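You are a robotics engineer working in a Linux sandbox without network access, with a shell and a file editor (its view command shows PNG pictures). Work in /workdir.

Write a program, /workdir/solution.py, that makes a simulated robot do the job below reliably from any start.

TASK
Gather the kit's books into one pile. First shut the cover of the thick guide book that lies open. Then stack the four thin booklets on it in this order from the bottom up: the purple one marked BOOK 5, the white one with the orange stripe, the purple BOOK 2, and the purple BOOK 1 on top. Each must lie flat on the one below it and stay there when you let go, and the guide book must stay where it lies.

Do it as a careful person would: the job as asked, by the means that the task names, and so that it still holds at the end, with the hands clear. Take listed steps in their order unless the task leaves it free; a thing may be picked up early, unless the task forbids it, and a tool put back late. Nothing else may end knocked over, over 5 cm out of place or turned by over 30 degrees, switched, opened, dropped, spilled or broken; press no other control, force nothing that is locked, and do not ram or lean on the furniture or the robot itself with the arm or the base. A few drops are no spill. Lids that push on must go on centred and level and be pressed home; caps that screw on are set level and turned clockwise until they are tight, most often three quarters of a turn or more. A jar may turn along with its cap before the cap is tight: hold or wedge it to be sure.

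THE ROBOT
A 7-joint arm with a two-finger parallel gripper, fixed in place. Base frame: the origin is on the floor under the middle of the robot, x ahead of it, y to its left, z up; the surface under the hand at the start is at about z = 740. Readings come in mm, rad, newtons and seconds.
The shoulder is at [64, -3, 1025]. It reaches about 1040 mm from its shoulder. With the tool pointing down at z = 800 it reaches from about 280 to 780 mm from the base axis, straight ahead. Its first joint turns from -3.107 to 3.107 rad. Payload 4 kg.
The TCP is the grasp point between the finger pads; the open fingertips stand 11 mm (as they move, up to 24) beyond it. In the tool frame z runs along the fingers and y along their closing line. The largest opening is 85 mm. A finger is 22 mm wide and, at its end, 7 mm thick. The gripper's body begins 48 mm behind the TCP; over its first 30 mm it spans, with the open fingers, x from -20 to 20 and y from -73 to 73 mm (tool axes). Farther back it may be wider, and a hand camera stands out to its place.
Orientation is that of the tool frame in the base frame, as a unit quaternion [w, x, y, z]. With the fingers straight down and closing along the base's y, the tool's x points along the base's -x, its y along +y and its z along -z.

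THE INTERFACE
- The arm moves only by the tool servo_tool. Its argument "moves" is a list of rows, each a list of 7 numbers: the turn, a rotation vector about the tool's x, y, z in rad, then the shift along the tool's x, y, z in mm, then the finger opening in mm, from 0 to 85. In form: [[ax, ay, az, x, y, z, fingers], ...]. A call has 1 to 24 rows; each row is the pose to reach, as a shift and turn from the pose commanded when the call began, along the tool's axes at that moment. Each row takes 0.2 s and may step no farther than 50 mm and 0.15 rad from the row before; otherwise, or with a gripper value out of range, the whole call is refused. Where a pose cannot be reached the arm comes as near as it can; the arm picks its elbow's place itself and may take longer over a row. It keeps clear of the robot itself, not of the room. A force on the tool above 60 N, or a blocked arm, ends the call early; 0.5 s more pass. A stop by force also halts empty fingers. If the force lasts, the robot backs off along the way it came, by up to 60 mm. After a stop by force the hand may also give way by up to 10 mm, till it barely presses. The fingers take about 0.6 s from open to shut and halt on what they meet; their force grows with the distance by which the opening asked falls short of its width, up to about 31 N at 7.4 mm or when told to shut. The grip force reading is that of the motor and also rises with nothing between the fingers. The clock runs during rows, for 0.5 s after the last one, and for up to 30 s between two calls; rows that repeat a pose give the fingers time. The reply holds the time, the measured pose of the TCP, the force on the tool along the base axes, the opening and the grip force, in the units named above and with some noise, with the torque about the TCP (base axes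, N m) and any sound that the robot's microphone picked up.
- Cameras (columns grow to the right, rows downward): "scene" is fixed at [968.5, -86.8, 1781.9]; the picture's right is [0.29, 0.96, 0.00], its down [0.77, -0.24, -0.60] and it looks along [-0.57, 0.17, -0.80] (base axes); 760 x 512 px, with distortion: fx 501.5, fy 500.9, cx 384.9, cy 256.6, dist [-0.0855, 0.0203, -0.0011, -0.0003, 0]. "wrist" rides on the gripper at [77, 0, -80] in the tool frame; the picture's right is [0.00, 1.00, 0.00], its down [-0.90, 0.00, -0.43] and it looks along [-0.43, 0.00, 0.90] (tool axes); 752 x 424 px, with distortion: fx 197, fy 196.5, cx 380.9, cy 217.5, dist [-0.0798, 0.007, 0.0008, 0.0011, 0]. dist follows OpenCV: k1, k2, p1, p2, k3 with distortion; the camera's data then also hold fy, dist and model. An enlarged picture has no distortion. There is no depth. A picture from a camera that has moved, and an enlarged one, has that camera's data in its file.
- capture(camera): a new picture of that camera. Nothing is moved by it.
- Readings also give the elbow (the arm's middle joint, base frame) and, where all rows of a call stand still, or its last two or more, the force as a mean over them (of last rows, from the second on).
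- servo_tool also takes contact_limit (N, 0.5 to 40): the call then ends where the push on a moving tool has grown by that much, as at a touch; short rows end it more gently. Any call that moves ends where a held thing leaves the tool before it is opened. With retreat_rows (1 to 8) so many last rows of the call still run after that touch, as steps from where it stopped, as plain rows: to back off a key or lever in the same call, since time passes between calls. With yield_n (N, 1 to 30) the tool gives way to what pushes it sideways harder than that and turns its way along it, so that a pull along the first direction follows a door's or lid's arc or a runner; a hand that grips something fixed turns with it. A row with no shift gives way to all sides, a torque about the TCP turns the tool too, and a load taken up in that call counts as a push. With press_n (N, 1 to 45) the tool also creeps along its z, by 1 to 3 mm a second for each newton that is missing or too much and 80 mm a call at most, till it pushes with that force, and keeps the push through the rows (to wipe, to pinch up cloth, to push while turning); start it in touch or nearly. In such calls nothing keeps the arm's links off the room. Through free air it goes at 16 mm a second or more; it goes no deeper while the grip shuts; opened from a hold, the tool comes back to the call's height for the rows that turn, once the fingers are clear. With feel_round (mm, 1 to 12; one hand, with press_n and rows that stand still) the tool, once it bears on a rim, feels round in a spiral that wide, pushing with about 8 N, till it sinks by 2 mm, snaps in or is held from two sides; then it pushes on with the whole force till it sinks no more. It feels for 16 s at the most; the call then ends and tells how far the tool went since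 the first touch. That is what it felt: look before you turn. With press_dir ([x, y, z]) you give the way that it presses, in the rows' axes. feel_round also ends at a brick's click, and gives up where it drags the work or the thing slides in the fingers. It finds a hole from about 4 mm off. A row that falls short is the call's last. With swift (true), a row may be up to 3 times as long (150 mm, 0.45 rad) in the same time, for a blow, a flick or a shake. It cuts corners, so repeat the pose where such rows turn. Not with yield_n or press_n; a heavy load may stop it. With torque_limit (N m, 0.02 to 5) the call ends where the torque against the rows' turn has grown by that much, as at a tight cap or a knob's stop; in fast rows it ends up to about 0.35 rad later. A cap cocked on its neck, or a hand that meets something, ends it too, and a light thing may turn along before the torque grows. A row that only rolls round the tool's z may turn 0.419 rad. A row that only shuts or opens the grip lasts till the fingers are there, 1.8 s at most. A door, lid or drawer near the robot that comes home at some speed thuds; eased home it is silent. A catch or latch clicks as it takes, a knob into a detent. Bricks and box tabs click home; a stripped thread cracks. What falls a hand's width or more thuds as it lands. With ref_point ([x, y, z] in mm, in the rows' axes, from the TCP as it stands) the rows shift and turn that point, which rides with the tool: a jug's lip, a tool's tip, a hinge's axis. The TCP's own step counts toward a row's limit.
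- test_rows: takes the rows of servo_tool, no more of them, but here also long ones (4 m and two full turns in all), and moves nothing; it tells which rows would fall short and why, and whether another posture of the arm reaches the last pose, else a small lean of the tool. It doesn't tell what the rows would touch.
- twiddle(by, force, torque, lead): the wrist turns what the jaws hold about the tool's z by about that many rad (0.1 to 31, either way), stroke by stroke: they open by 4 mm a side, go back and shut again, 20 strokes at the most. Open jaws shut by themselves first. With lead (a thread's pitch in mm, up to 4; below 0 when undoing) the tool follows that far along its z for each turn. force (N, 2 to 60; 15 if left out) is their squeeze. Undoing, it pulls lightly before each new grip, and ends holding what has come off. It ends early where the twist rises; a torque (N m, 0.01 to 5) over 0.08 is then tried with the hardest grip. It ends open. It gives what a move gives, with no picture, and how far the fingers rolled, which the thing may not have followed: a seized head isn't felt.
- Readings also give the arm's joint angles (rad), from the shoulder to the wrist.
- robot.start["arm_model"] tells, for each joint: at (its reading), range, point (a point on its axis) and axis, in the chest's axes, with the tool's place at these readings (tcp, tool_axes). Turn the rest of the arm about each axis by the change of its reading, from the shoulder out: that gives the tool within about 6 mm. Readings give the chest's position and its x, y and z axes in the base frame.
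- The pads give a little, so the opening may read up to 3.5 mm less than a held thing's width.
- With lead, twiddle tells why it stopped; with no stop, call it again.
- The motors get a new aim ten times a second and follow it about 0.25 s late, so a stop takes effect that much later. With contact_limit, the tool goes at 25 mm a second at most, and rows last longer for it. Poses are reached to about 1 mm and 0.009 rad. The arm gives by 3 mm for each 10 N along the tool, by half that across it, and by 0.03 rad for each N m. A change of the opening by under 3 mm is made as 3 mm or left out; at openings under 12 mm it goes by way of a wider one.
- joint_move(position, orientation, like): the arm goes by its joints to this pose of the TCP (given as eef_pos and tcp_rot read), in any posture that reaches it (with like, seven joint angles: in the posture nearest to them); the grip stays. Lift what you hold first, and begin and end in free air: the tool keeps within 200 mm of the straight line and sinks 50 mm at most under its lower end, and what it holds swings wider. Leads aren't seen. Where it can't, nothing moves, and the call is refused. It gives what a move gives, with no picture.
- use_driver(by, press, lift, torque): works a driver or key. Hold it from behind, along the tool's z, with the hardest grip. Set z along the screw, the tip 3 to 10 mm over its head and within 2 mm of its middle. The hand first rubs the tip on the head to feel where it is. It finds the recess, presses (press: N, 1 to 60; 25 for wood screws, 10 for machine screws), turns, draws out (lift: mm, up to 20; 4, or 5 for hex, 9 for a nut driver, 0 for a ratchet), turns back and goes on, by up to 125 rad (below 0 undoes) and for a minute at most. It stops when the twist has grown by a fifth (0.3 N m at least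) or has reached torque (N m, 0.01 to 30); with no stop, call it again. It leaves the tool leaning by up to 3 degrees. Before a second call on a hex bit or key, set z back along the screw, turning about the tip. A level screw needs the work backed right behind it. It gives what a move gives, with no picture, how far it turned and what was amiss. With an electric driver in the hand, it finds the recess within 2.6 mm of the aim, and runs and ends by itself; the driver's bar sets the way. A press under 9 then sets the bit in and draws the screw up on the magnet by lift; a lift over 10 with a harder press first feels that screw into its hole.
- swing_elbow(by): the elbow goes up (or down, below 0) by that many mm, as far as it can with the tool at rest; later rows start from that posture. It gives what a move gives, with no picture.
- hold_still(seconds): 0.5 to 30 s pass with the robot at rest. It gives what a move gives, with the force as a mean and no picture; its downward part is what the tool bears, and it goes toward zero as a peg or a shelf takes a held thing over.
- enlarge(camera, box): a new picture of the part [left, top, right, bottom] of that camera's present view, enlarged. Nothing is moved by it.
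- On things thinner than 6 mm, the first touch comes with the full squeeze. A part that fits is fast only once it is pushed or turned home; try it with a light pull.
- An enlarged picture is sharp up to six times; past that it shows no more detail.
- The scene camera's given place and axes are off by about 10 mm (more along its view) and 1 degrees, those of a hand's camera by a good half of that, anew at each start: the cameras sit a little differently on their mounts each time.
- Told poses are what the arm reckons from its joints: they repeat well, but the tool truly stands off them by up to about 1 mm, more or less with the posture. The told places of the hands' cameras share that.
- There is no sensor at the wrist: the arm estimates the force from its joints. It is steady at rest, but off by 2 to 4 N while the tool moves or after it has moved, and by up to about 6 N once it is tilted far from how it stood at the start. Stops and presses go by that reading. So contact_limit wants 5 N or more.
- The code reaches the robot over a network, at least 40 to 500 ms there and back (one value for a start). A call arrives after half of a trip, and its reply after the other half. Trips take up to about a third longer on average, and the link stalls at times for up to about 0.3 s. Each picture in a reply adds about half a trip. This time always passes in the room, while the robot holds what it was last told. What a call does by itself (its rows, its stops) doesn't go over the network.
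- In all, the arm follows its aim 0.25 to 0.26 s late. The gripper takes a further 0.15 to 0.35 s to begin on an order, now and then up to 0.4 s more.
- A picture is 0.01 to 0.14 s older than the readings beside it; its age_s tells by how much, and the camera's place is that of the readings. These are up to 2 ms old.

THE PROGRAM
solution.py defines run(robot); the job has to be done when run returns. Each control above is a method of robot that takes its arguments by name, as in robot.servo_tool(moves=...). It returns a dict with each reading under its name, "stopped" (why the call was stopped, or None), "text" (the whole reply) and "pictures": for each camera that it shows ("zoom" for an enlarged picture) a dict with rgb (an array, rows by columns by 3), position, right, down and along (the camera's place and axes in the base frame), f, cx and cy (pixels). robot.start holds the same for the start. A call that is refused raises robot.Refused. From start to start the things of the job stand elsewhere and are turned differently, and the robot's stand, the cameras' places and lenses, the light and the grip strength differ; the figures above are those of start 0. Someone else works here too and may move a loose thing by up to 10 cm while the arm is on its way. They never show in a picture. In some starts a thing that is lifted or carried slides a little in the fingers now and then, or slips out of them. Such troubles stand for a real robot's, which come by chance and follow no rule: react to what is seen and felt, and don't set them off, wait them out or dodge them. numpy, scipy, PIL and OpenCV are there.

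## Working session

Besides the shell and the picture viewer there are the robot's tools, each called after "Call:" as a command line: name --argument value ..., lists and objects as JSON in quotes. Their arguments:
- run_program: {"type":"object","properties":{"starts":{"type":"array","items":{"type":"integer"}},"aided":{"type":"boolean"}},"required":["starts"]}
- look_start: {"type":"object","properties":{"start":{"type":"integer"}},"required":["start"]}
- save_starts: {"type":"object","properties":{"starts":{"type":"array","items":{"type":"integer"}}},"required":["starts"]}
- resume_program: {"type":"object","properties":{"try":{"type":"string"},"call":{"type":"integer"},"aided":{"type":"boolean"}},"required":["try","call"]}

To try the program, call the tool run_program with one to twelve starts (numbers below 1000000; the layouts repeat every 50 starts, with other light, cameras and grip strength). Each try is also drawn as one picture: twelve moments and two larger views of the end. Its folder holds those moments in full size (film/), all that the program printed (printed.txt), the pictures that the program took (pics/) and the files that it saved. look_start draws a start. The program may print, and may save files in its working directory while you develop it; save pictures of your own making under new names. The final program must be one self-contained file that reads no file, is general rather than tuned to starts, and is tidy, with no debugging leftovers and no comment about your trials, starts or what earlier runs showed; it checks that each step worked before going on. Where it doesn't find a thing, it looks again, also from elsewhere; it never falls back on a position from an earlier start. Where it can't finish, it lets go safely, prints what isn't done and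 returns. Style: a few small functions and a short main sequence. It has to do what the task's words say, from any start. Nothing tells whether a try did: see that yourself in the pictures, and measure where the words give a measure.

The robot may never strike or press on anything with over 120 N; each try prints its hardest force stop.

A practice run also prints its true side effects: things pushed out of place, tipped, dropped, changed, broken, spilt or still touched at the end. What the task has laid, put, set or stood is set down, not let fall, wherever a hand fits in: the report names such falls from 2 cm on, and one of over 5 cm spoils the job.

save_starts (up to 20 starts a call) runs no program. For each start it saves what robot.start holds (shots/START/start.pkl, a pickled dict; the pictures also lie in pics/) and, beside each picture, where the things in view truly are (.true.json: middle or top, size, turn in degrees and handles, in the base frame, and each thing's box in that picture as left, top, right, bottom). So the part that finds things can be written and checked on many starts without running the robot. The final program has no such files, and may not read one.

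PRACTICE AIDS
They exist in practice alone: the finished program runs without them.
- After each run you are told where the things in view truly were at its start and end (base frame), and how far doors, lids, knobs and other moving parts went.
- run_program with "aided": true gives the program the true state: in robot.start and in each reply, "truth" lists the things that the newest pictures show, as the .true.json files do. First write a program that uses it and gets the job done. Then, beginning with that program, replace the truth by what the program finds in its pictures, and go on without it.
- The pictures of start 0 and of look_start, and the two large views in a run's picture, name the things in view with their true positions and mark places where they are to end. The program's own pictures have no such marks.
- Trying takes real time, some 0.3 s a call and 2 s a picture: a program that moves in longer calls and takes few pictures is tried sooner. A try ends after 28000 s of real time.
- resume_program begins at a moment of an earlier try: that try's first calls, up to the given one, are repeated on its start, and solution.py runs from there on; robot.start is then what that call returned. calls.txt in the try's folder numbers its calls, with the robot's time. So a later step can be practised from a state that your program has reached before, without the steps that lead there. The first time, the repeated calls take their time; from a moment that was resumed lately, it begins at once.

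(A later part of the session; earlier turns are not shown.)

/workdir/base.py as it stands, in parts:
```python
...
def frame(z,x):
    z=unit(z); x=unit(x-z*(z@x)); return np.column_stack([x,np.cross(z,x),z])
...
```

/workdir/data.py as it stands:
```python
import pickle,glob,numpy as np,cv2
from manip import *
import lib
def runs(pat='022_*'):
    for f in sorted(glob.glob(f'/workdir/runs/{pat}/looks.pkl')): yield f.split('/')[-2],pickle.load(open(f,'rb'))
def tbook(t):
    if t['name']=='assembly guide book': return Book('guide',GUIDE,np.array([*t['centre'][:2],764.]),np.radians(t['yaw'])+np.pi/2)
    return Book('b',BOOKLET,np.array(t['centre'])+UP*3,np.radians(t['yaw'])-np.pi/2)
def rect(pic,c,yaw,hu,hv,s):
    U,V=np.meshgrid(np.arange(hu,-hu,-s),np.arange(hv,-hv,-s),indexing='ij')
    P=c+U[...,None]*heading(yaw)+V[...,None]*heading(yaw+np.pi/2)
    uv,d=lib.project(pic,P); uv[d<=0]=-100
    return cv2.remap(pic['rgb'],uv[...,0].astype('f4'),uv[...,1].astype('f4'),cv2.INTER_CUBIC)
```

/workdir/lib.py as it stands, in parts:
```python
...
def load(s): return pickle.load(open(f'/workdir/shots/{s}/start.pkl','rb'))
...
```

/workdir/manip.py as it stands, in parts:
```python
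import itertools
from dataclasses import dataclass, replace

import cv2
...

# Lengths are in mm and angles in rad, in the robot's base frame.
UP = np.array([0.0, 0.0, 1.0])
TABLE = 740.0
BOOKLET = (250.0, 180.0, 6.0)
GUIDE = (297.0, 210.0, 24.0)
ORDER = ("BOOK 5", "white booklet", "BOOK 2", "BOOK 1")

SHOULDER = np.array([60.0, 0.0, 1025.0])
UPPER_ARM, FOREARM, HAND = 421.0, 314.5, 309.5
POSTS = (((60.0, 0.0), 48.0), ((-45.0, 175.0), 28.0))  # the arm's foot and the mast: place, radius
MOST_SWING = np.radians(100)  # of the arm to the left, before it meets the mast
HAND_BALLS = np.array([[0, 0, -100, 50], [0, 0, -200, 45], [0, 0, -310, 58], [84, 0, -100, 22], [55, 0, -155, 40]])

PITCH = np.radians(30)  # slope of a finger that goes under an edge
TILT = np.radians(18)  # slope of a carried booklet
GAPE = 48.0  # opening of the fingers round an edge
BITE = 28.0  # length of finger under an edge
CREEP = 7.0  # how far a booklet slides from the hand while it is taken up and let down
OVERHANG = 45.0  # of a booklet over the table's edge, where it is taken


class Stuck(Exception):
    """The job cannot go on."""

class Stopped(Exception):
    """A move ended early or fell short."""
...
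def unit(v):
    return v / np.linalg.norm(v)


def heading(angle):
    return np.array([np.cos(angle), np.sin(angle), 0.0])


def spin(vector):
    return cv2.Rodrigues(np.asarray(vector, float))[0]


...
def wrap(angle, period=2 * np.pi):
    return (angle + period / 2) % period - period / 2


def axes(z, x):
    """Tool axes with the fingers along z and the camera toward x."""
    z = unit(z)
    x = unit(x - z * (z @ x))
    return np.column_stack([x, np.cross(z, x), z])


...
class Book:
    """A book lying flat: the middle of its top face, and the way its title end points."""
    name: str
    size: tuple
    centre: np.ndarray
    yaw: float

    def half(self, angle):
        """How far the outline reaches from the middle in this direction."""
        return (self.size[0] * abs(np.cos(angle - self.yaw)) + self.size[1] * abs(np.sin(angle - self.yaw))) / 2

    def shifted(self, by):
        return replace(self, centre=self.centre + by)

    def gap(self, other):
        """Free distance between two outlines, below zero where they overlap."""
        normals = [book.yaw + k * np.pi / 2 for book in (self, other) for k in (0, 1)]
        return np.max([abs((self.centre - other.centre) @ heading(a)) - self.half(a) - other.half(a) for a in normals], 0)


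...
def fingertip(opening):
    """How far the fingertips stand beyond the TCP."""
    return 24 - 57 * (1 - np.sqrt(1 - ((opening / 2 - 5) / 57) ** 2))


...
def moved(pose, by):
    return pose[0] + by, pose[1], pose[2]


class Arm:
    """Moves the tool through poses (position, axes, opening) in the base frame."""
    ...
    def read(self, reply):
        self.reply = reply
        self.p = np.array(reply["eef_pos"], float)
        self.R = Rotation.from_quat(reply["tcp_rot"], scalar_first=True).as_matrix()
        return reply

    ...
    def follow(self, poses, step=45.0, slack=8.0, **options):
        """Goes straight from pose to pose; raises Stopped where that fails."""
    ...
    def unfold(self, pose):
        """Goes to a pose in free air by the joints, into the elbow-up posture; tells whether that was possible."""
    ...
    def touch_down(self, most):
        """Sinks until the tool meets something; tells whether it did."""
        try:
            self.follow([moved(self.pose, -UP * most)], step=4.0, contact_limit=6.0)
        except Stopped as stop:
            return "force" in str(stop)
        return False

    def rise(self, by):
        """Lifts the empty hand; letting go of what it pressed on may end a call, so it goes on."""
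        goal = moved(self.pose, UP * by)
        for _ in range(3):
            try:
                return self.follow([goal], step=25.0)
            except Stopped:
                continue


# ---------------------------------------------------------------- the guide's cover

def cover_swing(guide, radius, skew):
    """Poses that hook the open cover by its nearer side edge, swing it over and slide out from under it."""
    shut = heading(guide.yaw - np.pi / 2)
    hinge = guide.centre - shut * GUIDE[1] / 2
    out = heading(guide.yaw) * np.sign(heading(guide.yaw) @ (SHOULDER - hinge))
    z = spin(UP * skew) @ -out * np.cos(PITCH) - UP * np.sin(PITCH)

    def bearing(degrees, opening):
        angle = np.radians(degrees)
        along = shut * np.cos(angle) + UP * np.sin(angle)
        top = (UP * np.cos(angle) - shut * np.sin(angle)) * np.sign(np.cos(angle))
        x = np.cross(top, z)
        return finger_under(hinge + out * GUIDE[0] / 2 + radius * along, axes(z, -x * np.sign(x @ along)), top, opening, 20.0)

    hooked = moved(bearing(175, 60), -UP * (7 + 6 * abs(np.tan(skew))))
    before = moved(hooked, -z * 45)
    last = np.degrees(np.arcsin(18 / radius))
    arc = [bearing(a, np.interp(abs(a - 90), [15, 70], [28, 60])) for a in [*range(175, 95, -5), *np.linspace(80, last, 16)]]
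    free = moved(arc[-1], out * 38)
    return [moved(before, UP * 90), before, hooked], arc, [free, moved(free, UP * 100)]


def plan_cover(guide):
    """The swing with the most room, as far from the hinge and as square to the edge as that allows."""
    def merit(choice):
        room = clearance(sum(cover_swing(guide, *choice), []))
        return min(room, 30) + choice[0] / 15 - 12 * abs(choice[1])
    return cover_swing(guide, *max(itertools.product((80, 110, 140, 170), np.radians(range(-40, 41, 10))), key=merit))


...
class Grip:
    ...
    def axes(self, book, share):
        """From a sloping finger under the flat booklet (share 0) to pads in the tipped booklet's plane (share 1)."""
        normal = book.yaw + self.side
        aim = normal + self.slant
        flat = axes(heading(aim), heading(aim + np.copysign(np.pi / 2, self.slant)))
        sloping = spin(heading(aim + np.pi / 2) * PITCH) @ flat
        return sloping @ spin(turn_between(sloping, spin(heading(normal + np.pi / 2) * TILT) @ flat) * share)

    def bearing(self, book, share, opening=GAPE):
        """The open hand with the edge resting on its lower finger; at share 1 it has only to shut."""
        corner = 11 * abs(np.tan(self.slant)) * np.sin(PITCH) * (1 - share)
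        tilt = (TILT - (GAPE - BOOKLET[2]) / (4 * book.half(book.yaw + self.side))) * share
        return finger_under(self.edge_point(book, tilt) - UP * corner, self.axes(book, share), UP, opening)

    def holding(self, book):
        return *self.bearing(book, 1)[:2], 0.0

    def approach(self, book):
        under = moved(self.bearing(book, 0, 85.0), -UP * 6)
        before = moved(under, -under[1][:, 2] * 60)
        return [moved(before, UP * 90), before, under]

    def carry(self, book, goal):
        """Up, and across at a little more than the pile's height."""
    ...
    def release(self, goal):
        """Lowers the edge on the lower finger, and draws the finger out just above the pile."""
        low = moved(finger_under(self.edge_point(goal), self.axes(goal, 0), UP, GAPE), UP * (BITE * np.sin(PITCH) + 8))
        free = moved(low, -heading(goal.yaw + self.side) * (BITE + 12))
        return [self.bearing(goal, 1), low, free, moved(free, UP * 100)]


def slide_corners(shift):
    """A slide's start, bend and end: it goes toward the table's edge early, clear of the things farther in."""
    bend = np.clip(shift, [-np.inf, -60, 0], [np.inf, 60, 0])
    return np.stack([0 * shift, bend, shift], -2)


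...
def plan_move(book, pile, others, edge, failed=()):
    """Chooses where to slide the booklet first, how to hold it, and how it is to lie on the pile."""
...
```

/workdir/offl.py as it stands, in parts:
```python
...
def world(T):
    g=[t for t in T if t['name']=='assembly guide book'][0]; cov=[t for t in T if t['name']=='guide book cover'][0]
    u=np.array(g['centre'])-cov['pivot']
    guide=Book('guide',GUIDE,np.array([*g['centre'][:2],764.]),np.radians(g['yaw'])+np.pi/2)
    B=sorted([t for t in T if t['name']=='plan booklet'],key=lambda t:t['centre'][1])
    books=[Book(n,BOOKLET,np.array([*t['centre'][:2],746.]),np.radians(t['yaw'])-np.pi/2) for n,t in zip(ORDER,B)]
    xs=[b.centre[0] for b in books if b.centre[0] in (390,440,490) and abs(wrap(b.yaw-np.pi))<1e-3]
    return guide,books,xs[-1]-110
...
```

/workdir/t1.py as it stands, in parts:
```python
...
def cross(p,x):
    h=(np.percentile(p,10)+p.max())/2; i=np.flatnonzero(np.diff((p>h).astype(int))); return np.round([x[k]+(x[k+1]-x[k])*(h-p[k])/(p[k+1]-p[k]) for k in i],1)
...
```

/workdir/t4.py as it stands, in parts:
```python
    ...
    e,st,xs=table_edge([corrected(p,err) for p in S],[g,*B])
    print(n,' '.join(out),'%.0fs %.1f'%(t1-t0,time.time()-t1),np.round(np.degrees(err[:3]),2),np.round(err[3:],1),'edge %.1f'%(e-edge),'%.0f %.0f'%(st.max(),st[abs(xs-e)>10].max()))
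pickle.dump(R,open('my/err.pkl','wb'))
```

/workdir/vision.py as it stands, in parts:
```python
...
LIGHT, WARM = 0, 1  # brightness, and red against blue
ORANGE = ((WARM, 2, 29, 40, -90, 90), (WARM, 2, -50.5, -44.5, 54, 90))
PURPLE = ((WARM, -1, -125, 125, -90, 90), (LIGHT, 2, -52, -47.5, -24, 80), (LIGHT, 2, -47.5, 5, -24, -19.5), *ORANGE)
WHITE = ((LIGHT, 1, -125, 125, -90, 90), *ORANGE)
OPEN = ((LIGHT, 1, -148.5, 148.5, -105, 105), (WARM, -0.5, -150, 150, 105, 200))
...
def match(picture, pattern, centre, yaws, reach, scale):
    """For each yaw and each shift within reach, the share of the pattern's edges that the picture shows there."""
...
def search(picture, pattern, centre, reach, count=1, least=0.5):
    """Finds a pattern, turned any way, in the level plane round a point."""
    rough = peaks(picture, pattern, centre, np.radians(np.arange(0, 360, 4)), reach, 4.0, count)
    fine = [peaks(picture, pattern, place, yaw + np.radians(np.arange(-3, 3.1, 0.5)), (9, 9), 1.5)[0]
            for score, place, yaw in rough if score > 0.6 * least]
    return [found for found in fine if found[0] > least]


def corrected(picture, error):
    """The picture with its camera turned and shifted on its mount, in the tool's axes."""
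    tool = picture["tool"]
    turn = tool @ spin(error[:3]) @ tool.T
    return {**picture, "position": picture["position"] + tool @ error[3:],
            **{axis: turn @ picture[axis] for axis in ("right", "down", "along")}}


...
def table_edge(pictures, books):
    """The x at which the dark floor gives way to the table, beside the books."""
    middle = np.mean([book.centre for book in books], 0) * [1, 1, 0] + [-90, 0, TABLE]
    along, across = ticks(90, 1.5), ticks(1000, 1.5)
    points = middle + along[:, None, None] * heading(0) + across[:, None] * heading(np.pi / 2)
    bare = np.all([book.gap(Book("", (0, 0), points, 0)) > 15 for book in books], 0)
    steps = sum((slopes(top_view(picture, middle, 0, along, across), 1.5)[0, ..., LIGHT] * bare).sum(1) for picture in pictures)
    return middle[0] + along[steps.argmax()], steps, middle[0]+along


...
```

View /workdir/my/t.png

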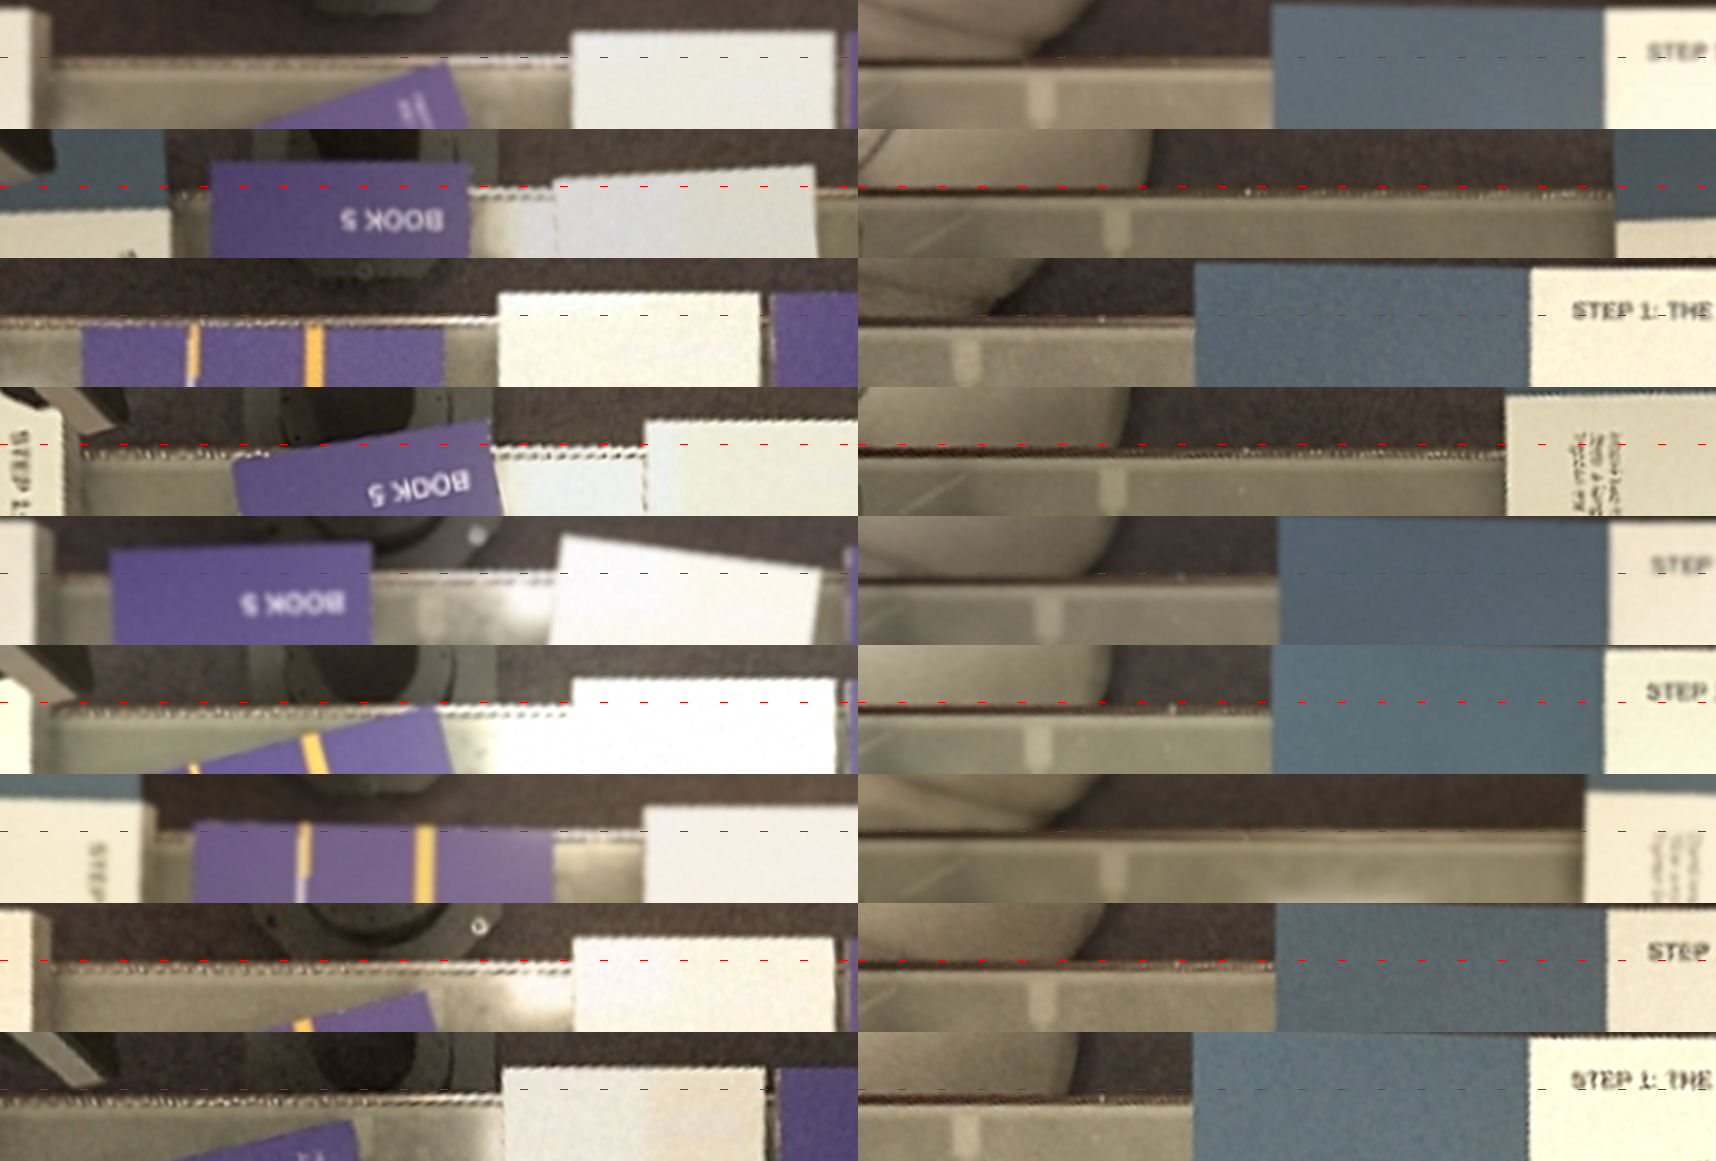

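```bash
cd /workdir; python - <<'EOF'
s=open('vision.py').read()
s=s.replace("(LIGHT, 2, -47.5, 5, -24, -19.5), *ORANGE)","(LIGHT, 2, -47.5, 5, -24, -19.5),\n          (LIGHT, 1, 29, 40, -90, 90), *ORANGE)")
s=s.replace("WHITE = ((LIGHT, 1, -125, 125, -90, 90), *ORANGE)","WHITE = ((LIGHT, 1.5, -125, 125, -90, 90), (LIGHT, -1, 29, 40, -90, 90), *ORANGE)")
s=s.replace("np.arange(0, 360, 4)), reach, 4.0","np.arange(0, 360, 5)), reach, 5.0").replace("np.arange(-3, 3.1, 0.5)","np.arange(-4, 4.1, 0.5)")
open('vision.py','w').write(s)
s=open('t4.py').read()
s=s.replace("[g,*B])","[g,g.shifted(heading(g.yaw+np.pi/2)*210),*B])")
open('t4.py','w').write(s)
s=open('vision.py').read()
s=s.replace("    return middle[0] + along[steps.argmax()], steps","    steps = ndimage.gaussian_filter(steps, 3)\n    return middle[0] + along[steps.argmax()], steps")
open('vision.py','w').write(s)
EOF
sed -i 's/abs(xs-e)>10/abs(xs-e)>18/' t4.py
cat > t6.py <<'EOF'
from data import *
from vision import *
R=pickle.load(open('my/err.pkl','rb')); rows=[]
for n,L in runs('*'):
    if n not in R: continue
    o=[]
    for d in L:
        if d['tag']!='confirm': continue
        p=corrected({**d['pic'],'tool':d['R']},R[n])
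        try:
          if d['name']=='guide':
            b=[tbook(t) for t in d['truth'] if t['name']=='assembly guide book'][0]; pat=OPEN; b.centre[2]-=2
          else:
            b=min([tbook(t) for t in d['truth'] if t['name']=='plan booklet'],key=lambda b:np.linalg.norm((b.centre-d['prior'][0])*[1,1,20])); pat=PURPLE if d['name'][0]=='B' else WHITE
        except: continue
        yaws=b.yaw+np.radians(np.arange(-30,31,3))
        sc=match(p,pat,b.centre,yaws,(120,120),3.0)
        k,i,j=np.indices(sc.shape); c=sc.shape[1]//2; D=np.hypot(i-c,j-c)*3
        near=(D<=10)&(abs(k-10)<=1); far=(D>20)|(abs(k-10)>3)
        o.append('%s%s %.0f/%.0f'%(d['name'][-1],'p' if d['w']<20 else 'g',sc[near].max()*100,sc[far].max()*100))
    print(n,'  '.join(o))
EOF
python t4.py; python t6.py
```

```text
012_start8 P80 P68 P73 W68 G!53 | P76 P78 P64 W74 G66 G!39 | P73 W!37 G61 | P59 W73 G64 G!37 | 19s 1.0 [-0.14 -0.25  0.32] [-2.7 -2.4  6.3] edge 4.0 617 32
014_start27 P77 P82 P73 W72 | P79 P78 P!37 W73 G68 | P72 W!37 G57 | P76 W77 G53 | 19s 1.4 [-0.21  0.15  0.08] [-4.4 -1.   7.8] edge 7.5 549 330
019_start9 P87 P69 P80 W70 W!38 G!50 G!35 | P85 P85 P75 P!38 W86 G73 G!40 | P81 W79 G78 G!38 | P74 P!38 P40 W85 G73 G!39 | 19s 0.9 [-0.69  0.03 -0.03] [ 1.8  5.1 -4.1] edge 7.8 301 45
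022_start0 P87 P79 P77 W82 W!35 G!45 | P83 P79 P59 P!35 W79 G67 G!41 | P76 G73 | P80 W60 G60 | 19s 1.0 [-0.    0.55 -0.25] [ 1.5  8.9 -4.8] edge 8.8 482 337
022_start1 P82 P71 P76 W70 G!53 | P80 P80 P73 W79 G65 G!54 | P75 W73 G74 | P72 W79 G72 | 21s 0.9 [ 0.65 -0.12 -0.26] [-2.8 -3.   2.7] edge 8.7 386 36
022_start17 P82 P75 P73 W73 G!47 | P83 P80 P82 P!38 W70 G72 G!54 | P70 W!37 G73 G!35 | P78 P!37 W64 G67 | 20s 0.7 [-0.01 -0.17  0.02] [-1.3  2.7 -0.2] edge 6.8 557 51
022_start2 P83 P70 P78 W72 W!35 G!51 | P77 P75 P76 P!38 W77 G74 | P70 G66 | P72 W63 G73 | 19s 0.8 [ 0.41  0.12 -0.24] [ 3.6  4.2 -3.4] edge 6.3 501 120
022_start3 P83 P72 P78 W72 G!47 | P80 P80 P74 P!37 W79 W!40 G77 G!49 | P76 W!45 G70 | P71 P!39 W77 G72 | 19s 0.8 [ 0.27  0.02 -0.13] [ 3.  -1.4 -7.1] edge 4.2 657 19
022_start30 P84 P74 P78 W70 G!49 G!36 | P84 P84 P81 P!36 W83 G77 G!50 | P75 W70 G75 | P77 P!38 P36 W75 G70 | 21s 0.7 [0.45 0.03 0.05] [ 0.3  4.8 -5. ] edge 8.2 557 8
012_start8 eg 40/36  5p 60/48  5g 67/49  tp 51/37  tg 63/36  2p 52/45  2g 59/38  1p 56/37  1p 57/39  1p 50/31  1p 63/44  1p 56/34  1p 57/33  1p 57/33  1p 56/33  1p 55/32  1p 57/33
014_start27 eg 33/31  5p 54/36  5p 47/26  5g 64/42  tp 47/31  tg 74/47  2p 57/40  2g 67/43  1p 57/44  1p 56/41  1p 57/42  1p 57/42  1p 56/42  1g 68/42
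019_start9 eg 38/26  5p 55/40  5g 70/51  tp 48/34  tg 68/39  2p 52/47  2g 57/37  1p 58/39  1g 59/37
022_start0 eg 19/15  5p 51/33  5g 63/42  tp 53/41  tg 77/49  2p 54/46  2p 45/27  2g 62/40  1p 31/21  1p 57/40  1g 67/41
022_start1 eg 41/40  5p 52/34  5g 61/38  tp 49/32  tp 48/32  tg 66/44  2p 59/48  2g 58/40  1p 62/40  1p 53/34  1p 52/33  1p 52/32  1g 62/40
022_start17 eg 41/32  5p 54/41  5g 70/49  tp 48/39  tp 46/23  tg 67/42  2p 54/45  2g 62/41  1p 59/38  1p 46/31  1g 65/42
022_start2 eg 39/30  5p 51/41  5g 65/46  tp 52/39  tg 73/46  2p 54/47  2g 68/44  1p 55/39  1g 67/44
022_start3 eg 44/40  5p 55/41  5p 54/42  5p 52/40  5p 51/40  5g 69/50  tp 50/38  tg 71/42  2p 57/48  2g 60/41  1p 60/39  1p 49/30  1g 67/42
022_start30 eg 37/24  5p 60/48  5p 56/45  5g 68/47  tp 45/34  tp 46/23  tg 74/50  2p 53/46  2g 61/41  1p 58/39  1p 49/29  1g 67/41
```

```bash
cd /workdir; cat > t7.py <<'EOF'
from data import *
from vision import *
from offl import world
R=pickle.load(open('my/err.pkl','rb')); rows=[]
for n,L in runs('*'):
    if n not in ('014_start27','022_start0','022_start2'): continue
    S=[corrected({**d['pic'],'tool':d['R']},R[n]) for d in L if d['tag']=='survey']
    T={}
    for d in L[:4]: T.update({(t['name'],tuple(t['centre'])):t for t in d['truth']})
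    g,B,edge=world(list(T.values()))
    for p in S:
        e,st,xs=table_edge([p],[g,g.shifted(heading(g.yaw+np.pi/2)*210),*B])
        k=[i for i in range(1,len(st)-1) if st[i]>max(st[i-1],st[i+1],20)]
        print(n,[(round(xs[i]-edge),round(st[i])) for i in k])
EOF
python t7.py
```

```text
014_start27 [(-88, 25), (8, 156)]
014_start27 [(-85, 84), (8, 133)]
014_start27 [(-94, 95), (-55, 121), (5, 183)]
014_start27 [(-84, 141), (6, 96)]
022_start0 [(-101, 36), (-84, 52), (10, 165)]
022_start0 [(-84, 106), (10, 132)]
022_start0 [(-107, 63), (-84, 105), (-33, 28), (7, 169)]
022_start0 [(-84, 73), (-59, 28), (4, 58)]
022_start2 [(-63, 37), (8, 163)]
022_start2 [(-61, 49), (8, 142)]
022_start2 [(-109, 61), (-66, 41), (2, 183), (48, 24)]
022_start2 [(5, 55)]
```

```bash
cd /workdir; python - <<'EOF'
m=open('manip.py').read()
head='''"""Shuts the open guide book and stacks the four booklets on it.

A booklet is too flat to be pinched off the table. So it is slid a little over the table's edge, tipped up on one
finger, gripped by its faces and laid on the pile. Each step is planned from a fresh picture of the hand's camera.
Lengths are in mm and angles in rad, in the robot's base frame.
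"""
'''
m=head+m.replace("# Lengths are in mm and angles in rad, in the robot's base frame.\n","")
m=m.replace('''ORDER = ("BOOK 5", "white booklet", "BOOK 2", "BOOK 1")
''','''ORDER = ("BOOK 5", "white booklet", "BOOK 2", "BOOK 1")

# A cover is described by rectangles that stand out from their surroundings in one of two colour channels:
# channel, weight, extent toward the title's end, extent to the left.
LIGHT, WARM = 0, 1
ORANGE = ((WARM, 2, 29, 40, -90, 90), (WARM, 2, -50.5, -44.5, 54, 90))
PURPLE = ((WARM, -1, -125, 125, -90, 90), (LIGHT, 1, 29, 40, -90, 90), *ORANGE,
          (LIGHT, 2, -52, -47.5, -24, 80), (LIGHT, 2, -47.5, 5, -24, -19.5))
WHITE = ((LIGHT, 1.5, -125, 125, -90, 90), (LIGHT, -1, 29, 40, -90, 90), *ORANGE)
OPEN = ((LIGHT, 1, -148.5, 148.5, -105, 105), (WARM, -0.5, -150, 150, 105, 200))
SHUT = ((LIGHT, 1, -148.5, 148.5, -105, 92), (WARM, -0.5, -148.5, 148.5, 92, 105))
DIGITS = {
    "BOOK 1": "..###.. .####.. ##.##.. ...##.. ...##.. ...##.. ...##.. ...##.. ...##.. #######",
    "BOOK 2": ".#####. ##...## ##...## .....## ....### ..###.. .###... ###.... ##..... #######",
    "BOOK 5": "####### ##..... ##..... ######. ##...## .....## .....## ##...## ###.### .#####.",
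}
RIM = 7.0  # width of the dark band along the table's edge
''')
m=m.replace("CREEP = 7.0","CREEP = 9.0").replace("BITE * np.sin(PITCH) + 8","BITE * np.sin(PITCH) + 10")
m=m.replace('''OVERHANG = 45.0  # of a booklet over the table's edge, where it is taken
''','''OVERHANG = 45.0  # of a booklet over the table's edge, where it is taken
PRESS_DEPTH = 4.5  # how far the fingers are aimed into a booklet to slide it
TURN_RATE = np.radians(0.17)  # by which a booklet follows the fingers' turn, for each mm that it slides
''')
m=m.replace('''    size: tuple
    centre: np.ndarray
    yaw: float
''','''    size: tuple
    pattern: tuple
    centre: np.ndarray
    yaw: float = 0.0
''')
m=m.replace('''    def gap(self, other):''','''    def at_height(self, z):
        return self.shifted(UP * (z - self.centre[2]))

    def covers(self, points, margin=0.0):
        """Whether points lie over the outline, widened by the margin."""
        return np.all([abs((points - self.centre) @ heading(self.yaw + k * np.pi / 2)) < self.size[k] / 2 + margin
                       for k in (0, 1)], 0)

    def gap(self, other):''')
m=m.replace('''    def rise(self, by):
        """Lifts the empty hand; letting go of what it pressed on may end a call, so it goes on."""
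        goal = moved(self.pose, UP * by)
        for _ in range(3):
            try:
                return self.follow([goal], step=25.0)
            except Stopped:
                continue
''','''    def withdraw(self, pose, step=25.0):
        """A move away from things; letting go of them may end a call, so it goes on."""
        for _ in range(3):
            try:
                return self.follow([pose], step=step)
            except Stopped:
                continue

    def rise(self, by):
        self.withdraw(moved(self.pose, UP * by))

    def holds_booklet(self):
        return 3 < self.reply["width"] < 9
''')
m=m.replace("hinge = guide.centre - shut * GUIDE[1] / 2","hinge = guide.at_height(TABLE + GUIDE[2]).centre - shut * GUIDE[1] / 2")
a=m.index("# ---------------------------------------------------------------- the guide's cover")
vision='''# ---------------------------------------------------------------- pictures

def project(picture, points):
    """The pixels of points; off the picture where they lie too far to the side of the camera."""
    local = (points - picture["position"]) @ np.column_stack([picture["right"], picture["down"], picture["along"]])
    seen = local[..., 2] > 0.35 * np.linalg.norm(local, axis=-1)
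    x, y = (local[..., i] / np.where(seen, local[..., 2], np.inf) for i in (0, 1))
    k1, k2, p1, p2, k3 = picture.get("dist", np.zeros(5))
    r = x * x + y * y
    radial = 1 + r * (k1 + r * (k2 + r * k3))
    u = (x * radial + 2 * p1 * x * y + p2 * (r + 2 * x * x)) * picture["f"] + picture["cx"]
    v = (y * radial + 2 * p2 * x * y + p1 * (r + 2 * y * y)) * picture.get("fy", picture["f"]) + picture["cy"]
    return np.where(seen[..., None], np.stack([u, v], -1), -100.0)


def ticks(reach, scale):
    return np.arange(-int(reach / scale), int(reach / scale) + 1) * scale


def grid(centre, reach, scale, yaw=0.0):
    """Points on a level grid whose first axis runs along the yaw."""
    along, across = (ticks(r, scale)[:, None] for r in reach)
    return centre + along[:, None] * heading(yaw) + across * heading(yaw + np.pi / 2)


def colours(picture, points):
    """Brightness (LIGHT) and red against blue (WARM) at a grid of points; NaN where the picture does not show them."""
    r, g, b = np.log(picture["rgb"].astype(np.float32) + 10).transpose(2, 0, 1)
    pixels = project(picture, points).astype(np.float32)
    return cv2.remap(np.dstack([g, r - b]), pixels, None, cv2.INTER_LINEAR, borderValue=(np.nan, np.nan))


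def slopes(view, scale):
    """The view's gradients along its two axes, levelled so that every clear edge counts about one."""
    blur = max(1.5 / scale, 0.8)
    gradient = np.array(np.gradient(ndimage.gaussian_filter(view, (blur, blur, 0)), axis=(0, 1)))
    return np.nan_to_num(gradient / np.sqrt((gradient**2).sum(0) + (0.06 / blur) ** 2))


def stencil(pattern, steps):
    """A pattern drawn on a square grid."""
    def cover(low, high):
        half = (steps[1] - steps[0]) / 2
        return np.clip((np.minimum(steps + half, high) - np.maximum(steps - half, low)) / (2 * half), 0, 1)

    drawn = np.zeros((len(steps), len(steps), 2), np.float32)
    for channel, weight, u0, u1, v0, v1 in pattern:
        drawn[..., channel] += weight * np.outer(cover(u0, u1), cover(v0, v1))
    return drawn


def matches(picture, book, turns, reach, scale, count=1):
    """The best poses for the book among these turns and the shifts within reach, each after its score.

    The score is the share of the pattern's edges that the picture shows: the flux of its slopes into the rectangles.
    """
    steps = ticks(max(np.hypot(max(-u0, u1), max(-v0, v1)) for _, _, u0, u1, v0, v1 in book.pattern) + 2 * scale, scale)
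    places = grid(book.centre, np.add(reach, steps[-1]), scale)
    along, across = slopes(colours(picture, places), scale)
    inflow = -np.gradient(along, axis=0) - np.gradient(across, axis=1)
    length = sum(abs(weight) * 2 * (u1 - u0 + v1 - v0) for _, weight, u0, u1, v0, v1 in book.pattern) / scale
    drawn, middle = stencil(book.pattern, steps), len(steps) // 2
    yaws = book.yaw + np.radians(turns)
    turned = [cv2.warpAffine(drawn, cv2.getRotationMatrix2D((middle, middle), np.degrees(yaw), 1), drawn.shape[:2])
              for yaw in yaws]
    scores = np.array([cv2.matchTemplate(inflow, template, cv2.TM_CCORR) for template in turned]) / length
    places, best, found = places[middle:-middle, middle:-middle], scores.max(0), []
    for _ in range(count):
        i, j = np.unravel_index(best.argmax(), best.shape)
        found.append((best[i, j], replace(book, centre=places[i, j], yaw=wrap(yaws[scores[:, i, j].argmax()]))))
        best[np.linalg.norm(places - places[i, j], axis=-1) < 140] = 0
    return found


def search(picture, book, reach, least):
    """Scores and poses of all books of this kind within reach, turned any way."""
    rough = matches(picture, book, ticks(179, 5.0), reach, 5.0, count=3 if book.pattern is PURPLE else 1)
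    fine = [matches(picture, near, ticks(4, 0.5), (9, 9), 1.5)[0] for score, near in rough if score > 0.6 * least]
    return [(score, seen) for score, seen in fine if score > least]


def digit_place(book):
    return book.centre + heading(book.yaw) * 83.6 - heading(book.yaw + np.pi / 2) * 6


def read_title(picture, book):
    """The name of a purple booklet, or None where its digit is not clear."""
    def strokes(image, blur):
        return ndimage.gaussian_filter(image, blur) - ndimage.gaussian_filter(image, 4.5)

    view = strokes(np.nan_to_num(colours(picture, grid(digit_place(book), (16, 13), 0.48, book.yaw))[..., LIGHT]), 1.0)
    likeness = []
    for name, rows in DIGITS.items():
        digit = np.kron([[mark == "#" for mark in row] for row in rows.split()], np.ones((3, 3), np.float32))
        likeness.append((cv2.matchTemplate(view, strokes(np.pad(digit, 3), 2.0), cv2.TM_CCOEFF_NORMED).max(), name))
    (best, name), (second, _) = sorted(likeness, reverse=True)[:2]
    return name if best > 0.55 and best > second + 0.12 else None


def corrected(picture, error):
    """The picture with its camera turned and shifted on its mount, in the tool's axes."""
    tool = picture["tool"]
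    turn = tool @ spin(error[:3]) @ tool.T
    return {**picture, "position": picture["position"] + tool @ error[3:],
            **{axis: turn @ picture[axis] for axis in ("right", "down", "along")}}


def relocated(picture, book, error):
    """Where a book seen in this picture lies, given the camera's error on its mount."""
    true = corrected(picture, error)
    ray = sum(true[axis] * (picture[axis] @ (book.centre - picture["position"])) for axis in ("right", "down", "along"))
    return replace(book, centre=true["position"] + ray * (book.centre[2] - true["position"][2]) / ray[2])


def mount_error(sightings):
    """The camera's error on its mount that best brings together the sightings of one book in different pictures."""
    spread = np.repeat([0.008, 5.0], 3)
    pairs = [(i, j) for i, j in itertools.combinations(range(len(sightings)), 2)
             if np.linalg.norm(sightings[i][1].centre - sightings[j][1].centre) < 40]

    def misfit(error):
        places = [relocated(picture, book, error * spread).centre[:2] for picture, book in sightings]
        return np.concatenate([error, *[(places[i] - places[j]) / 2.5 for i, j in pairs]])

    return optimize.least_squares(misfit, np.zeros(6), loss="soft_l1").x * spread


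def table_edge(pictures, guide, booklets):
    """The x at which the dark floor gives way to the table, beside the books."""
    points = grid(np.array([np.mean([book.centre[0] for book in booklets]) - 100, 0, TABLE]), (90, 1000), 1.5)
    cover = guide.shifted(heading(guide.yaw + np.pi / 2) * GUIDE[1])
    bare = ~np.any([book.covers(points, 20) for book in (guide, cover, *booklets)], 0)
    views = [colours(picture, points) for picture in pictures]
    steps = sum(np.nansum(slopes(view, 1.5)[0, ..., LIGHT] * np.exp(view[..., LIGHT]) * bare, 1) for view in views)
    return points[ndimage.gaussian_filter(steps, 3).argmax(), 0, 0] - RIM


def viewpoint(point, height, roll=0.0):
    """A pose from which the hand's camera looks down on a point, past the open fingers."""
    away = (point - SHOULDER) * [1, 1, 0]
    camera = SHOULDER * [1, 1, 0] + unit(away) * np.clip(np.linalg.norm(away), 340, 690) + UP * (TABLE + height)
    R = axes(point - camera, spin(UP * roll) @ away) @ spin([0, np.radians(10), 0])
    return camera - R @ [77, 0, -80], R, 85.0


class Eyes:
    """Finds the books with the hand's camera."""

    def __init__(self, arm):
        self.arm = arm
        self.error = np.zeros(6)
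        self.doubted = np.zeros(3)

    def picture(self):
        return corrected({**self.arm.robot.capture(camera="wrist")["pictures"]["wrist"], "tool": self.arm.R}, self.error)

    def view_from(self, pose):
        try:
            self.arm.travel(pose)
        except Stopped:
            self.arm.rise(150)
            self.arm.unfold(pose)
        return self.picture()

    def name_of(self, picture, book):
        """Purple booklets are told apart by their titles, in an enlarged part of the present view."""
        if book.pattern is not PURPLE:
            return book.name
        size = np.array(picture["rgb"].shape[1::-1])
        corner = np.clip(project(picture, digit_place(book)) - size / 12, 0, size - size // 6 - 1).astype(int)
        zoom = self.arm.robot.enlarge(camera="wrist", box=np.r_[corner, corner + size // 6].tolist())["pictures"]["zoom"]
        return read_title(corrected({**zoom, "tool": self.arm.R}, self.error), book)

    def survey(self):
        """Looks along the table until all books are seen; returns the guide, the booklets and the table's edge."""
        stations = [(520, -0.6), (100, 0), (-350, 0.3), (100, 1.4), (650, 0), (300, 0), (-120, 0), (-550, 0.6)]
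        kinds = [("guide", GUIDE, OPEN, GUIDE[2] - 2), ("white booklet", BOOKLET, WHITE, BOOKLET[2]),
                 ("purple booklet", BOOKLET, PURPLE, BOOKLET[2])]
        pictures, sightings, best = [], [], {}
        for y, roll in stations:
            picture = self.view_from(viewpoint(np.array([430, y, TABLE]), 440, roll))
            pictures.append(picture)
            for name, size, pattern, height in kinds:
                kind = Book(name, size, pattern, np.array([430, np.clip(y, -400, 500), TABLE + height]))
                for score, book in search(picture, kind, (180, 550), 0.56):
                    sightings.append((picture, book))
                    same = [known.name for _, _, known in best.values() if np.linalg.norm(known.centre - book.centre) < 40]
                    title = same[0] if same and pattern is PURPLE else self.name_of(picture, book)
                    if title and score > best.get(title, [0])[0]:
                        best[title] = score, picture, replace(book, name=title)
            missing = [name for name in ("guide", *ORDER) if name not in best]
            if len(pictures) >= 4 and not missing:
                self.error = mount_error(sightings)
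                guide, *booklets = [relocated(*best[name][1:], self.error) for name in ("guide", *ORDER)]
                return guide, booklets, table_edge([corrected(p, self.error) for p in pictures], guide, booklets)
        raise Stuck("cannot find " + ", ".join(missing))

    def find(self, *guesses):
        """Looks for a book, from above its last place and then from elsewhere; the guesses differ in look or height."""
        last = guesses[0]
        for offset in (0, 170, -140, 380, -350, 600, 60):
            middle = last.centre + [0, offset, 0]
            picture = self.view_from(viewpoint(middle, 340))
            seen = [found for guess in guesses for found in search(picture, guess.shifted([0, offset, 0]), (160, 320), 0.5)]
            for _, book in sorted(seen, key=lambda found: np.linalg.norm(found[1].centre[:2] - last.centre[:2]) / 1500 - found[0]):
                if self.name_of(picture, book) == last.name:
                    return book
        raise Stuck("cannot find " + last.name)

    def confirm(self, book):
        """A last look from close by; raises Stopped if the book seems to have been moved since it was found."""
        if np.linalg.norm(book.centre - self.doubted) < 8:
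            return
        picture = self.picture()
        here = matches(picture, book, ticks(3, 3.0), (9, 9), 3.0)[0][0]
        elsewhere = matches(picture, book, ticks(42, 3.0), (120, 120), 3.0)[0][0]
        if elsewhere > here + 0.03:
            self.doubted = book.centre
            raise Stopped("it has been moved")


'''
m=m[:a]+vision+m[a:]
m+='''

# ---------------------------------------------------------------- the steps

def pressing(point, yaw):
    """The pose with the shut fingertips on this point, leaning outward only as far as the reach needs."""
    away = (point - SHOULDER) * [1, 1, 0]
    lean = np.arcsin(np.clip((np.linalg.norm(away) - 680) / (HAND + 24), 0, 0.7))
    R = spin(np.cross(unit(away), UP) * lean) @ axes(-UP, heading(yaw))
    return point - R[:, 2] * fingertip(0) + UP * 11 * np.sin(lean), R, 0.0


def drag(arm, eyes, book, corners, turn=0.0, pace=26.0):
    """Presses on the booklet and draws it through a list of shifts; while it slides it turns with the fingers."""
    yaw = np.arctan2(book.centre[1], book.centre[0] - SHOULDER[0])
    path = []
    for begin, end in zip(corners, corners[1:]):
        path += list(np.linspace(begin, end, int(np.linalg.norm(end - begin) / pace) + 2)[1:])
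    path = [corners[0], corners[0], 0.3 * path[0], *path]
    turns = np.r_[0, 0, np.linspace(0, turn, len(path) - 2)]
    arm.travel(pressing(book.centre + UP * 90, yaw))
    arm.follow([pressing(book.centre + UP * 12, yaw)])
    if not arm.touch_down(30):
        raise Stopped("nothing is under the fingers")
    eyes.confirm(book)
    depth = UP * (arm.p - pressing(book.centre, yaw)[0] - PRESS_DEPTH)
    poses = [moved(pressing(book.centre + by, yaw + angle), depth) for by, angle in zip(path, turns)]
    arm.follow(poses[:24], step=49.0, slack=25.0)
    arm.rise(90)


def nudge(arm, eyes, book, shift, turn, stroke):
    """Shifts a booklet gently and turns it, with as many strokes to and fro as the turn needs."""
    strokes = round((abs(turn) / TURN_RATE - np.linalg.norm(shift)) / np.linalg.norm(2 * stroke) + 0.3)
    drag(arm, eyes, book, [0 * shift, shift, *[shift + stroke, shift] * strokes], turn, pace=12.0)


def straighten(arm, eyes, book, edge):
    """Turns a booklet square to the table's edge, and brings it over the edge."""
    turn = -wrap(book.yaw, np.pi / 2)
    outward = edge - OVERHANG + replace(book, yaw=book.yaw + turn).half(0) - book.centre[0]
    nudge(arm, eyes, book, heading(0) * outward, turn, heading(0) * 32)


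def slide(arm, eyes, book, shift, others, run_up):
    """Slides a booklet; one that has caught on the table is drawn back first, to pass the place at speed."""
    corners = slide_corners(shift)
    back = -np.sign(shift[1]) * heading(np.pi / 2) * 45
    if run_up and abs(shift[1]) > 15 and all(book.shifted(back).gap(other) > 10 for other in others):
        corners[1] = back + shift * [1, 0, 0]
    drag(arm, eyes, book, corners)


def take(arm, eyes, book, grip):
    """Puts a finger under the overhanging edge, tips the booklet up and shuts the fingers on it."""
    hover, before, under = grip.approach(book)
    arm.travel(hover)
    arm.follow([before])
    eyes.confirm(book)
    try:
        arm.follow([under], step=12.0)
        arm.follow([grip.bearing(book, t, np.interp(t, [0.3, 1], [85, GAPE])) for t in np.linspace(0, 1, 11)], step=12.0)
        arm.follow([grip.holding(book)] * 3)
        if not arm.holds_booklet():
            raise Stopped("the fingers have missed it")
    except Stopped:
        arm.withdraw((arm.p, arm.R, max(arm.opening, GAPE)))
        arm.withdraw(moved(arm.pose, -arm.R[:, 2] * 55), step=8.0)
        raise


def lay(arm, grip, goal):
    """Stands the low edge down, lowers the held edge and draws the finger out."""
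    opened, low, free, above = grip.release(goal)
    with suppress(Stopped):
        arm.follow([grip.holding(goal)], step=6.0)
    if not arm.holds_booklet():
        raise Stopped("it has slipped out")
    with suppress(Stopped):
        arm.follow([(*opened[:2], opening) for opening in (12, 20, 28, 36, 42, GAPE, GAPE)])
    arm.withdraw(low, step=8.0)
    arm.withdraw(free, step=6.0)
    arm.withdraw(above)


def lift_over(arm, eyes, book, grip, goal):
    """Carries the booklet to its goal; if the way is barred, it is laid back."""
    take(arm, eyes, book, grip)
    way = grip.carry(book, goal)
    try:
        arm.follow(way, step=30.0)
    except Stopped:
        if arm.holds_booklet():
            arm.withdraw(way[0])
            lay(arm, grip, book)
        raise
    lay(arm, grip, goal)


def shut_guide(arm, eyes, guide):
    """Swings the cover over until the guide is seen to be shut; returns the shut guide."""
    for _ in range(5):
        guide = eyes.find(replace(guide, pattern=OPEN), replace(guide, pattern=SHUT))
        if guide.pattern is SHUT:
            return guide.at_height(TABLE + GUIDE[2])
        (hover, before, hooked), arc, (free, above) = plan_cover(guide)
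        try:
            arm.travel(hover)
            arm.follow([before])
            eyes.confirm(guide)
            arm.follow([hooked], step=12.0)
            arm.follow(arc, step=25.0)
            arm.follow([free], step=5.0)
            arm.follow([above])
        except Stopped as stop:
            print(f"cover: {stop}")
            arm.withdraw(moved(arm.pose, -arm.R[:, 2] * 40), step=8.0)
            arm.rise(90)
    raise Stuck("the cover does not shut")


def stack(arm, eyes, book, pile, others, edge):
    """Brings one booklet onto the pile; it looks after every step, and goes on from what it sees."""
    failed, slid = [], False
    for _ in range(24):
        book = eyes.find(*[book.at_height(z + BOOKLET[2]) for z in (TABLE, pile.centre[2])])
        off, askew = (pile.centre - book.centre) * [1, 1, 0], wrap(pile.yaw - book.yaw, np.pi / 2)
        try:
            if pile.covers(book.centre, -20):
                if np.linalg.norm(off) < 14 and abs(askew) < np.radians(10):
                    return
                nudge(arm, eyes, book, off, askew, heading(pile.yaw) * 24)
                continue
            if book.gap(pile) < -12:
                drag(arm, eyes, book, np.outer([0, 25 - book.gap(pile)], heading(np.pi / 2)), pace=12.0)
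                continue
            merit, shift, grip, goal = plan_move(book, pile, others, edge, failed)
            if merit < -5 and abs(wrap(book.yaw, np.pi / 2)) > np.radians(4):
                straighten(arm, eyes, book, edge)
            elif grip is None:
                raise Stuck(f"no way to take {book.name}")
            elif shift.any():
                slide(arm, eyes, book, shift, [pile, *others], run_up=slid)
                book, slid = book.shifted(shift), True
            else:
                failed.append(grip.slant)
                lift_over(arm, eyes, book, grip, goal)
                book = goal
        except Stopped as stop:
            print(f"{book.name}: {stop}")
            arm.rise(90)
    raise Stuck(f"{book.name} does not come to lie on the pile")


def run(robot):
    arm = Arm(robot)
    eyes = Eyes(arm)
    to_do = ["shut the guide", *[f"stack {name}" for name in ORDER]]
    try:
        arm.unfold(viewpoint(np.array([600, 0, TABLE]), 440))
        guide, booklets, edge = eyes.survey()
        pile = shut_guide(arm, eyes, guide)
        to_do.pop(0)
        while booklets:
            stack(arm, eyes, booklets.pop(0), pile, booklets, edge)
            pile = pile.shifted(UP * BOOKLET[2])
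            to_do.pop(0)
        print("The guide is shut and the four booklets are stacked on it.")
    except Stuck as reason:
        print(f"Stopped: {reason}. Not done: {', '.join(to_do)}.")
'''
m=m.replace("import itertools\n","import itertools\nfrom contextlib import suppress\n")
open('final.py','w').write(m)
EOF
cat > tail.py <<'EOF'


# ---- development log
import pickle as _pk, time as _tm
_LOG=[]; _Z=[]; _OUT=[]
def _say(s): _OUT.append(s)
def _wrapf(name,fmt):
    f=globals()[name]
    def g(*a,**k):
        _say(fmt(*a,**k)); return f(*a,**k)
    globals()[name]=g
_d=np.degrees
_wrapf('slide',lambda arm,eyes,book,shift,others,run_up:'slide%s %.0f %.0f'%('R'*run_up,*shift[:2]))
_wrapf('nudge',lambda arm,eyes,book,shift,turn,stroke:'NUDGE %.0f %.0f %.0f'%(*shift[:2],_d(turn)))
_wrapf('lift_over',lambda arm,eyes,book,g,goal:'lift a%.0f s%.0f t%.0f'%(g.along,_d(g.slant),_d(goal.yaw-book.yaw)))
_wrapf('stack',lambda arm,eyes,book,*a:'\n'+book.name[-1]+':')
_find=Eyes.find
def _f(s,*G):
    n=len(_LOG); b=_find(s,*G); g=G[0]
    _say('[%.0f %.0f %.0f%s%s]'%(*(b.centre-g.centre)[:2],_d(wrap(b.yaw-g.yaw)),'^'*int(b.centre[2]>765),'+'*(len(_LOG)-n-1))); _LOG[-1]['found']=dict(vars(b)); return b
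Eyes.find=_f
_pic=Eyes.picture
def _p(s):
    p=_pic(s); _LOG.append(dict(pic=p,t=s.arm.reply['time'],w=s.arm.reply['width'])); return p
Eyes.picture=_p
_rt=read_title
def read_title(picture,book):
    r=_rt(picture,book); _Z.append((colours(picture, grid(digit_place(book), (16, 13), 0.48, book.yaw))[..., LIGHT],r,book.name))
    if r is None: _say('?')
    return r
_sv=Eyes.survey
def _s(s):
    r=_sv(s); _say('n%d edge %.1f'%(len(_LOG),r[2])); return r
Eyes.survey=_s
_run=run; _print=print
def print(s): _say('<'+s[:110]+'>')
def run(robot):
    try: _run(robot)
    finally:
        _print(' '.join(_OUT),'t%.0f'%_LOG[-1]['t']); _pk.dump((_LOG,_Z),open('log.pkl','wb'))
EOF
cat final.py tail.py > solution.py
cat > t8.py <<'EOF'
import pickle,glob,time,numpy as np,final as F,data,offl
class A:
    def __init__(s,L): s.L=L; s.i=-1; s.robot=s
    def travel(s,p): s.i+=1; s.R=s.L[s.i]['R']
    def capture(s,camera): return {'pictures':{'wrist':s.L[s.i]['pic']}}
    def enlarge(s,camera,box): return {'pictures':{'zoom':s.L[s.i]['pic']}}
for n,L in data.runs('022_*'):
    T={}
    for d in L[:4]: T.update({(t['name'],tuple(t['centre'])):t for t in d['truth']})
    g,B,edge=offl.world(list(T.values()))
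    e=F.Eyes(A(L)); t=time.time()
    e.name_of=lambda p,b: b.name if b.pattern is not F.PURPLE else min(B,key=lambda x:np.linalg.norm(x.centre-b.centre)).name
    G,BB,E=e.survey()
    print(n,round(E-edge,1),[np.round((a.centre-b.centre)[:2]).tolist() for a,b in zip([G,*BB],[g,*B])],round(time.time()-t))
EOF
python t8.py
```

```text
022_start0 2.4 [[0.0, 0.0], [-1.0, -0.0], [-1.0, -0.0], [0.0, -3.0], [0.0, -1.0]] 11
022_start1 1.3 [[-0.0, 2.0], [-1.0, 2.0], [-3.0, 1.0], [-3.0, 1.0], [-2.0, -0.0]] 12
022_start17 2.2 [[2.0, -1.0], [1.0, -0.0], [1.0, -1.0], [2.0, 0.0], [2.0, -0.0]] 12
022_start2 0.1 [[-2.0, -1.0], [-2.0, 0.0], [-2.0, 0.0], [-1.0, -1.0], [-2.0, -0.0]] 12
022_start3 0.1 [[-1.0, 0.0], [1.0, 1.0], [1.0, -0.0], [-0.0, -1.0], [0.0, -1.0]] 10
022_start30 3.3 [[4.0, -2.0], [2.0, 0.0], [1.0, 0.0], [1.0, 0.0], [1.0, 2.0]] 9
```

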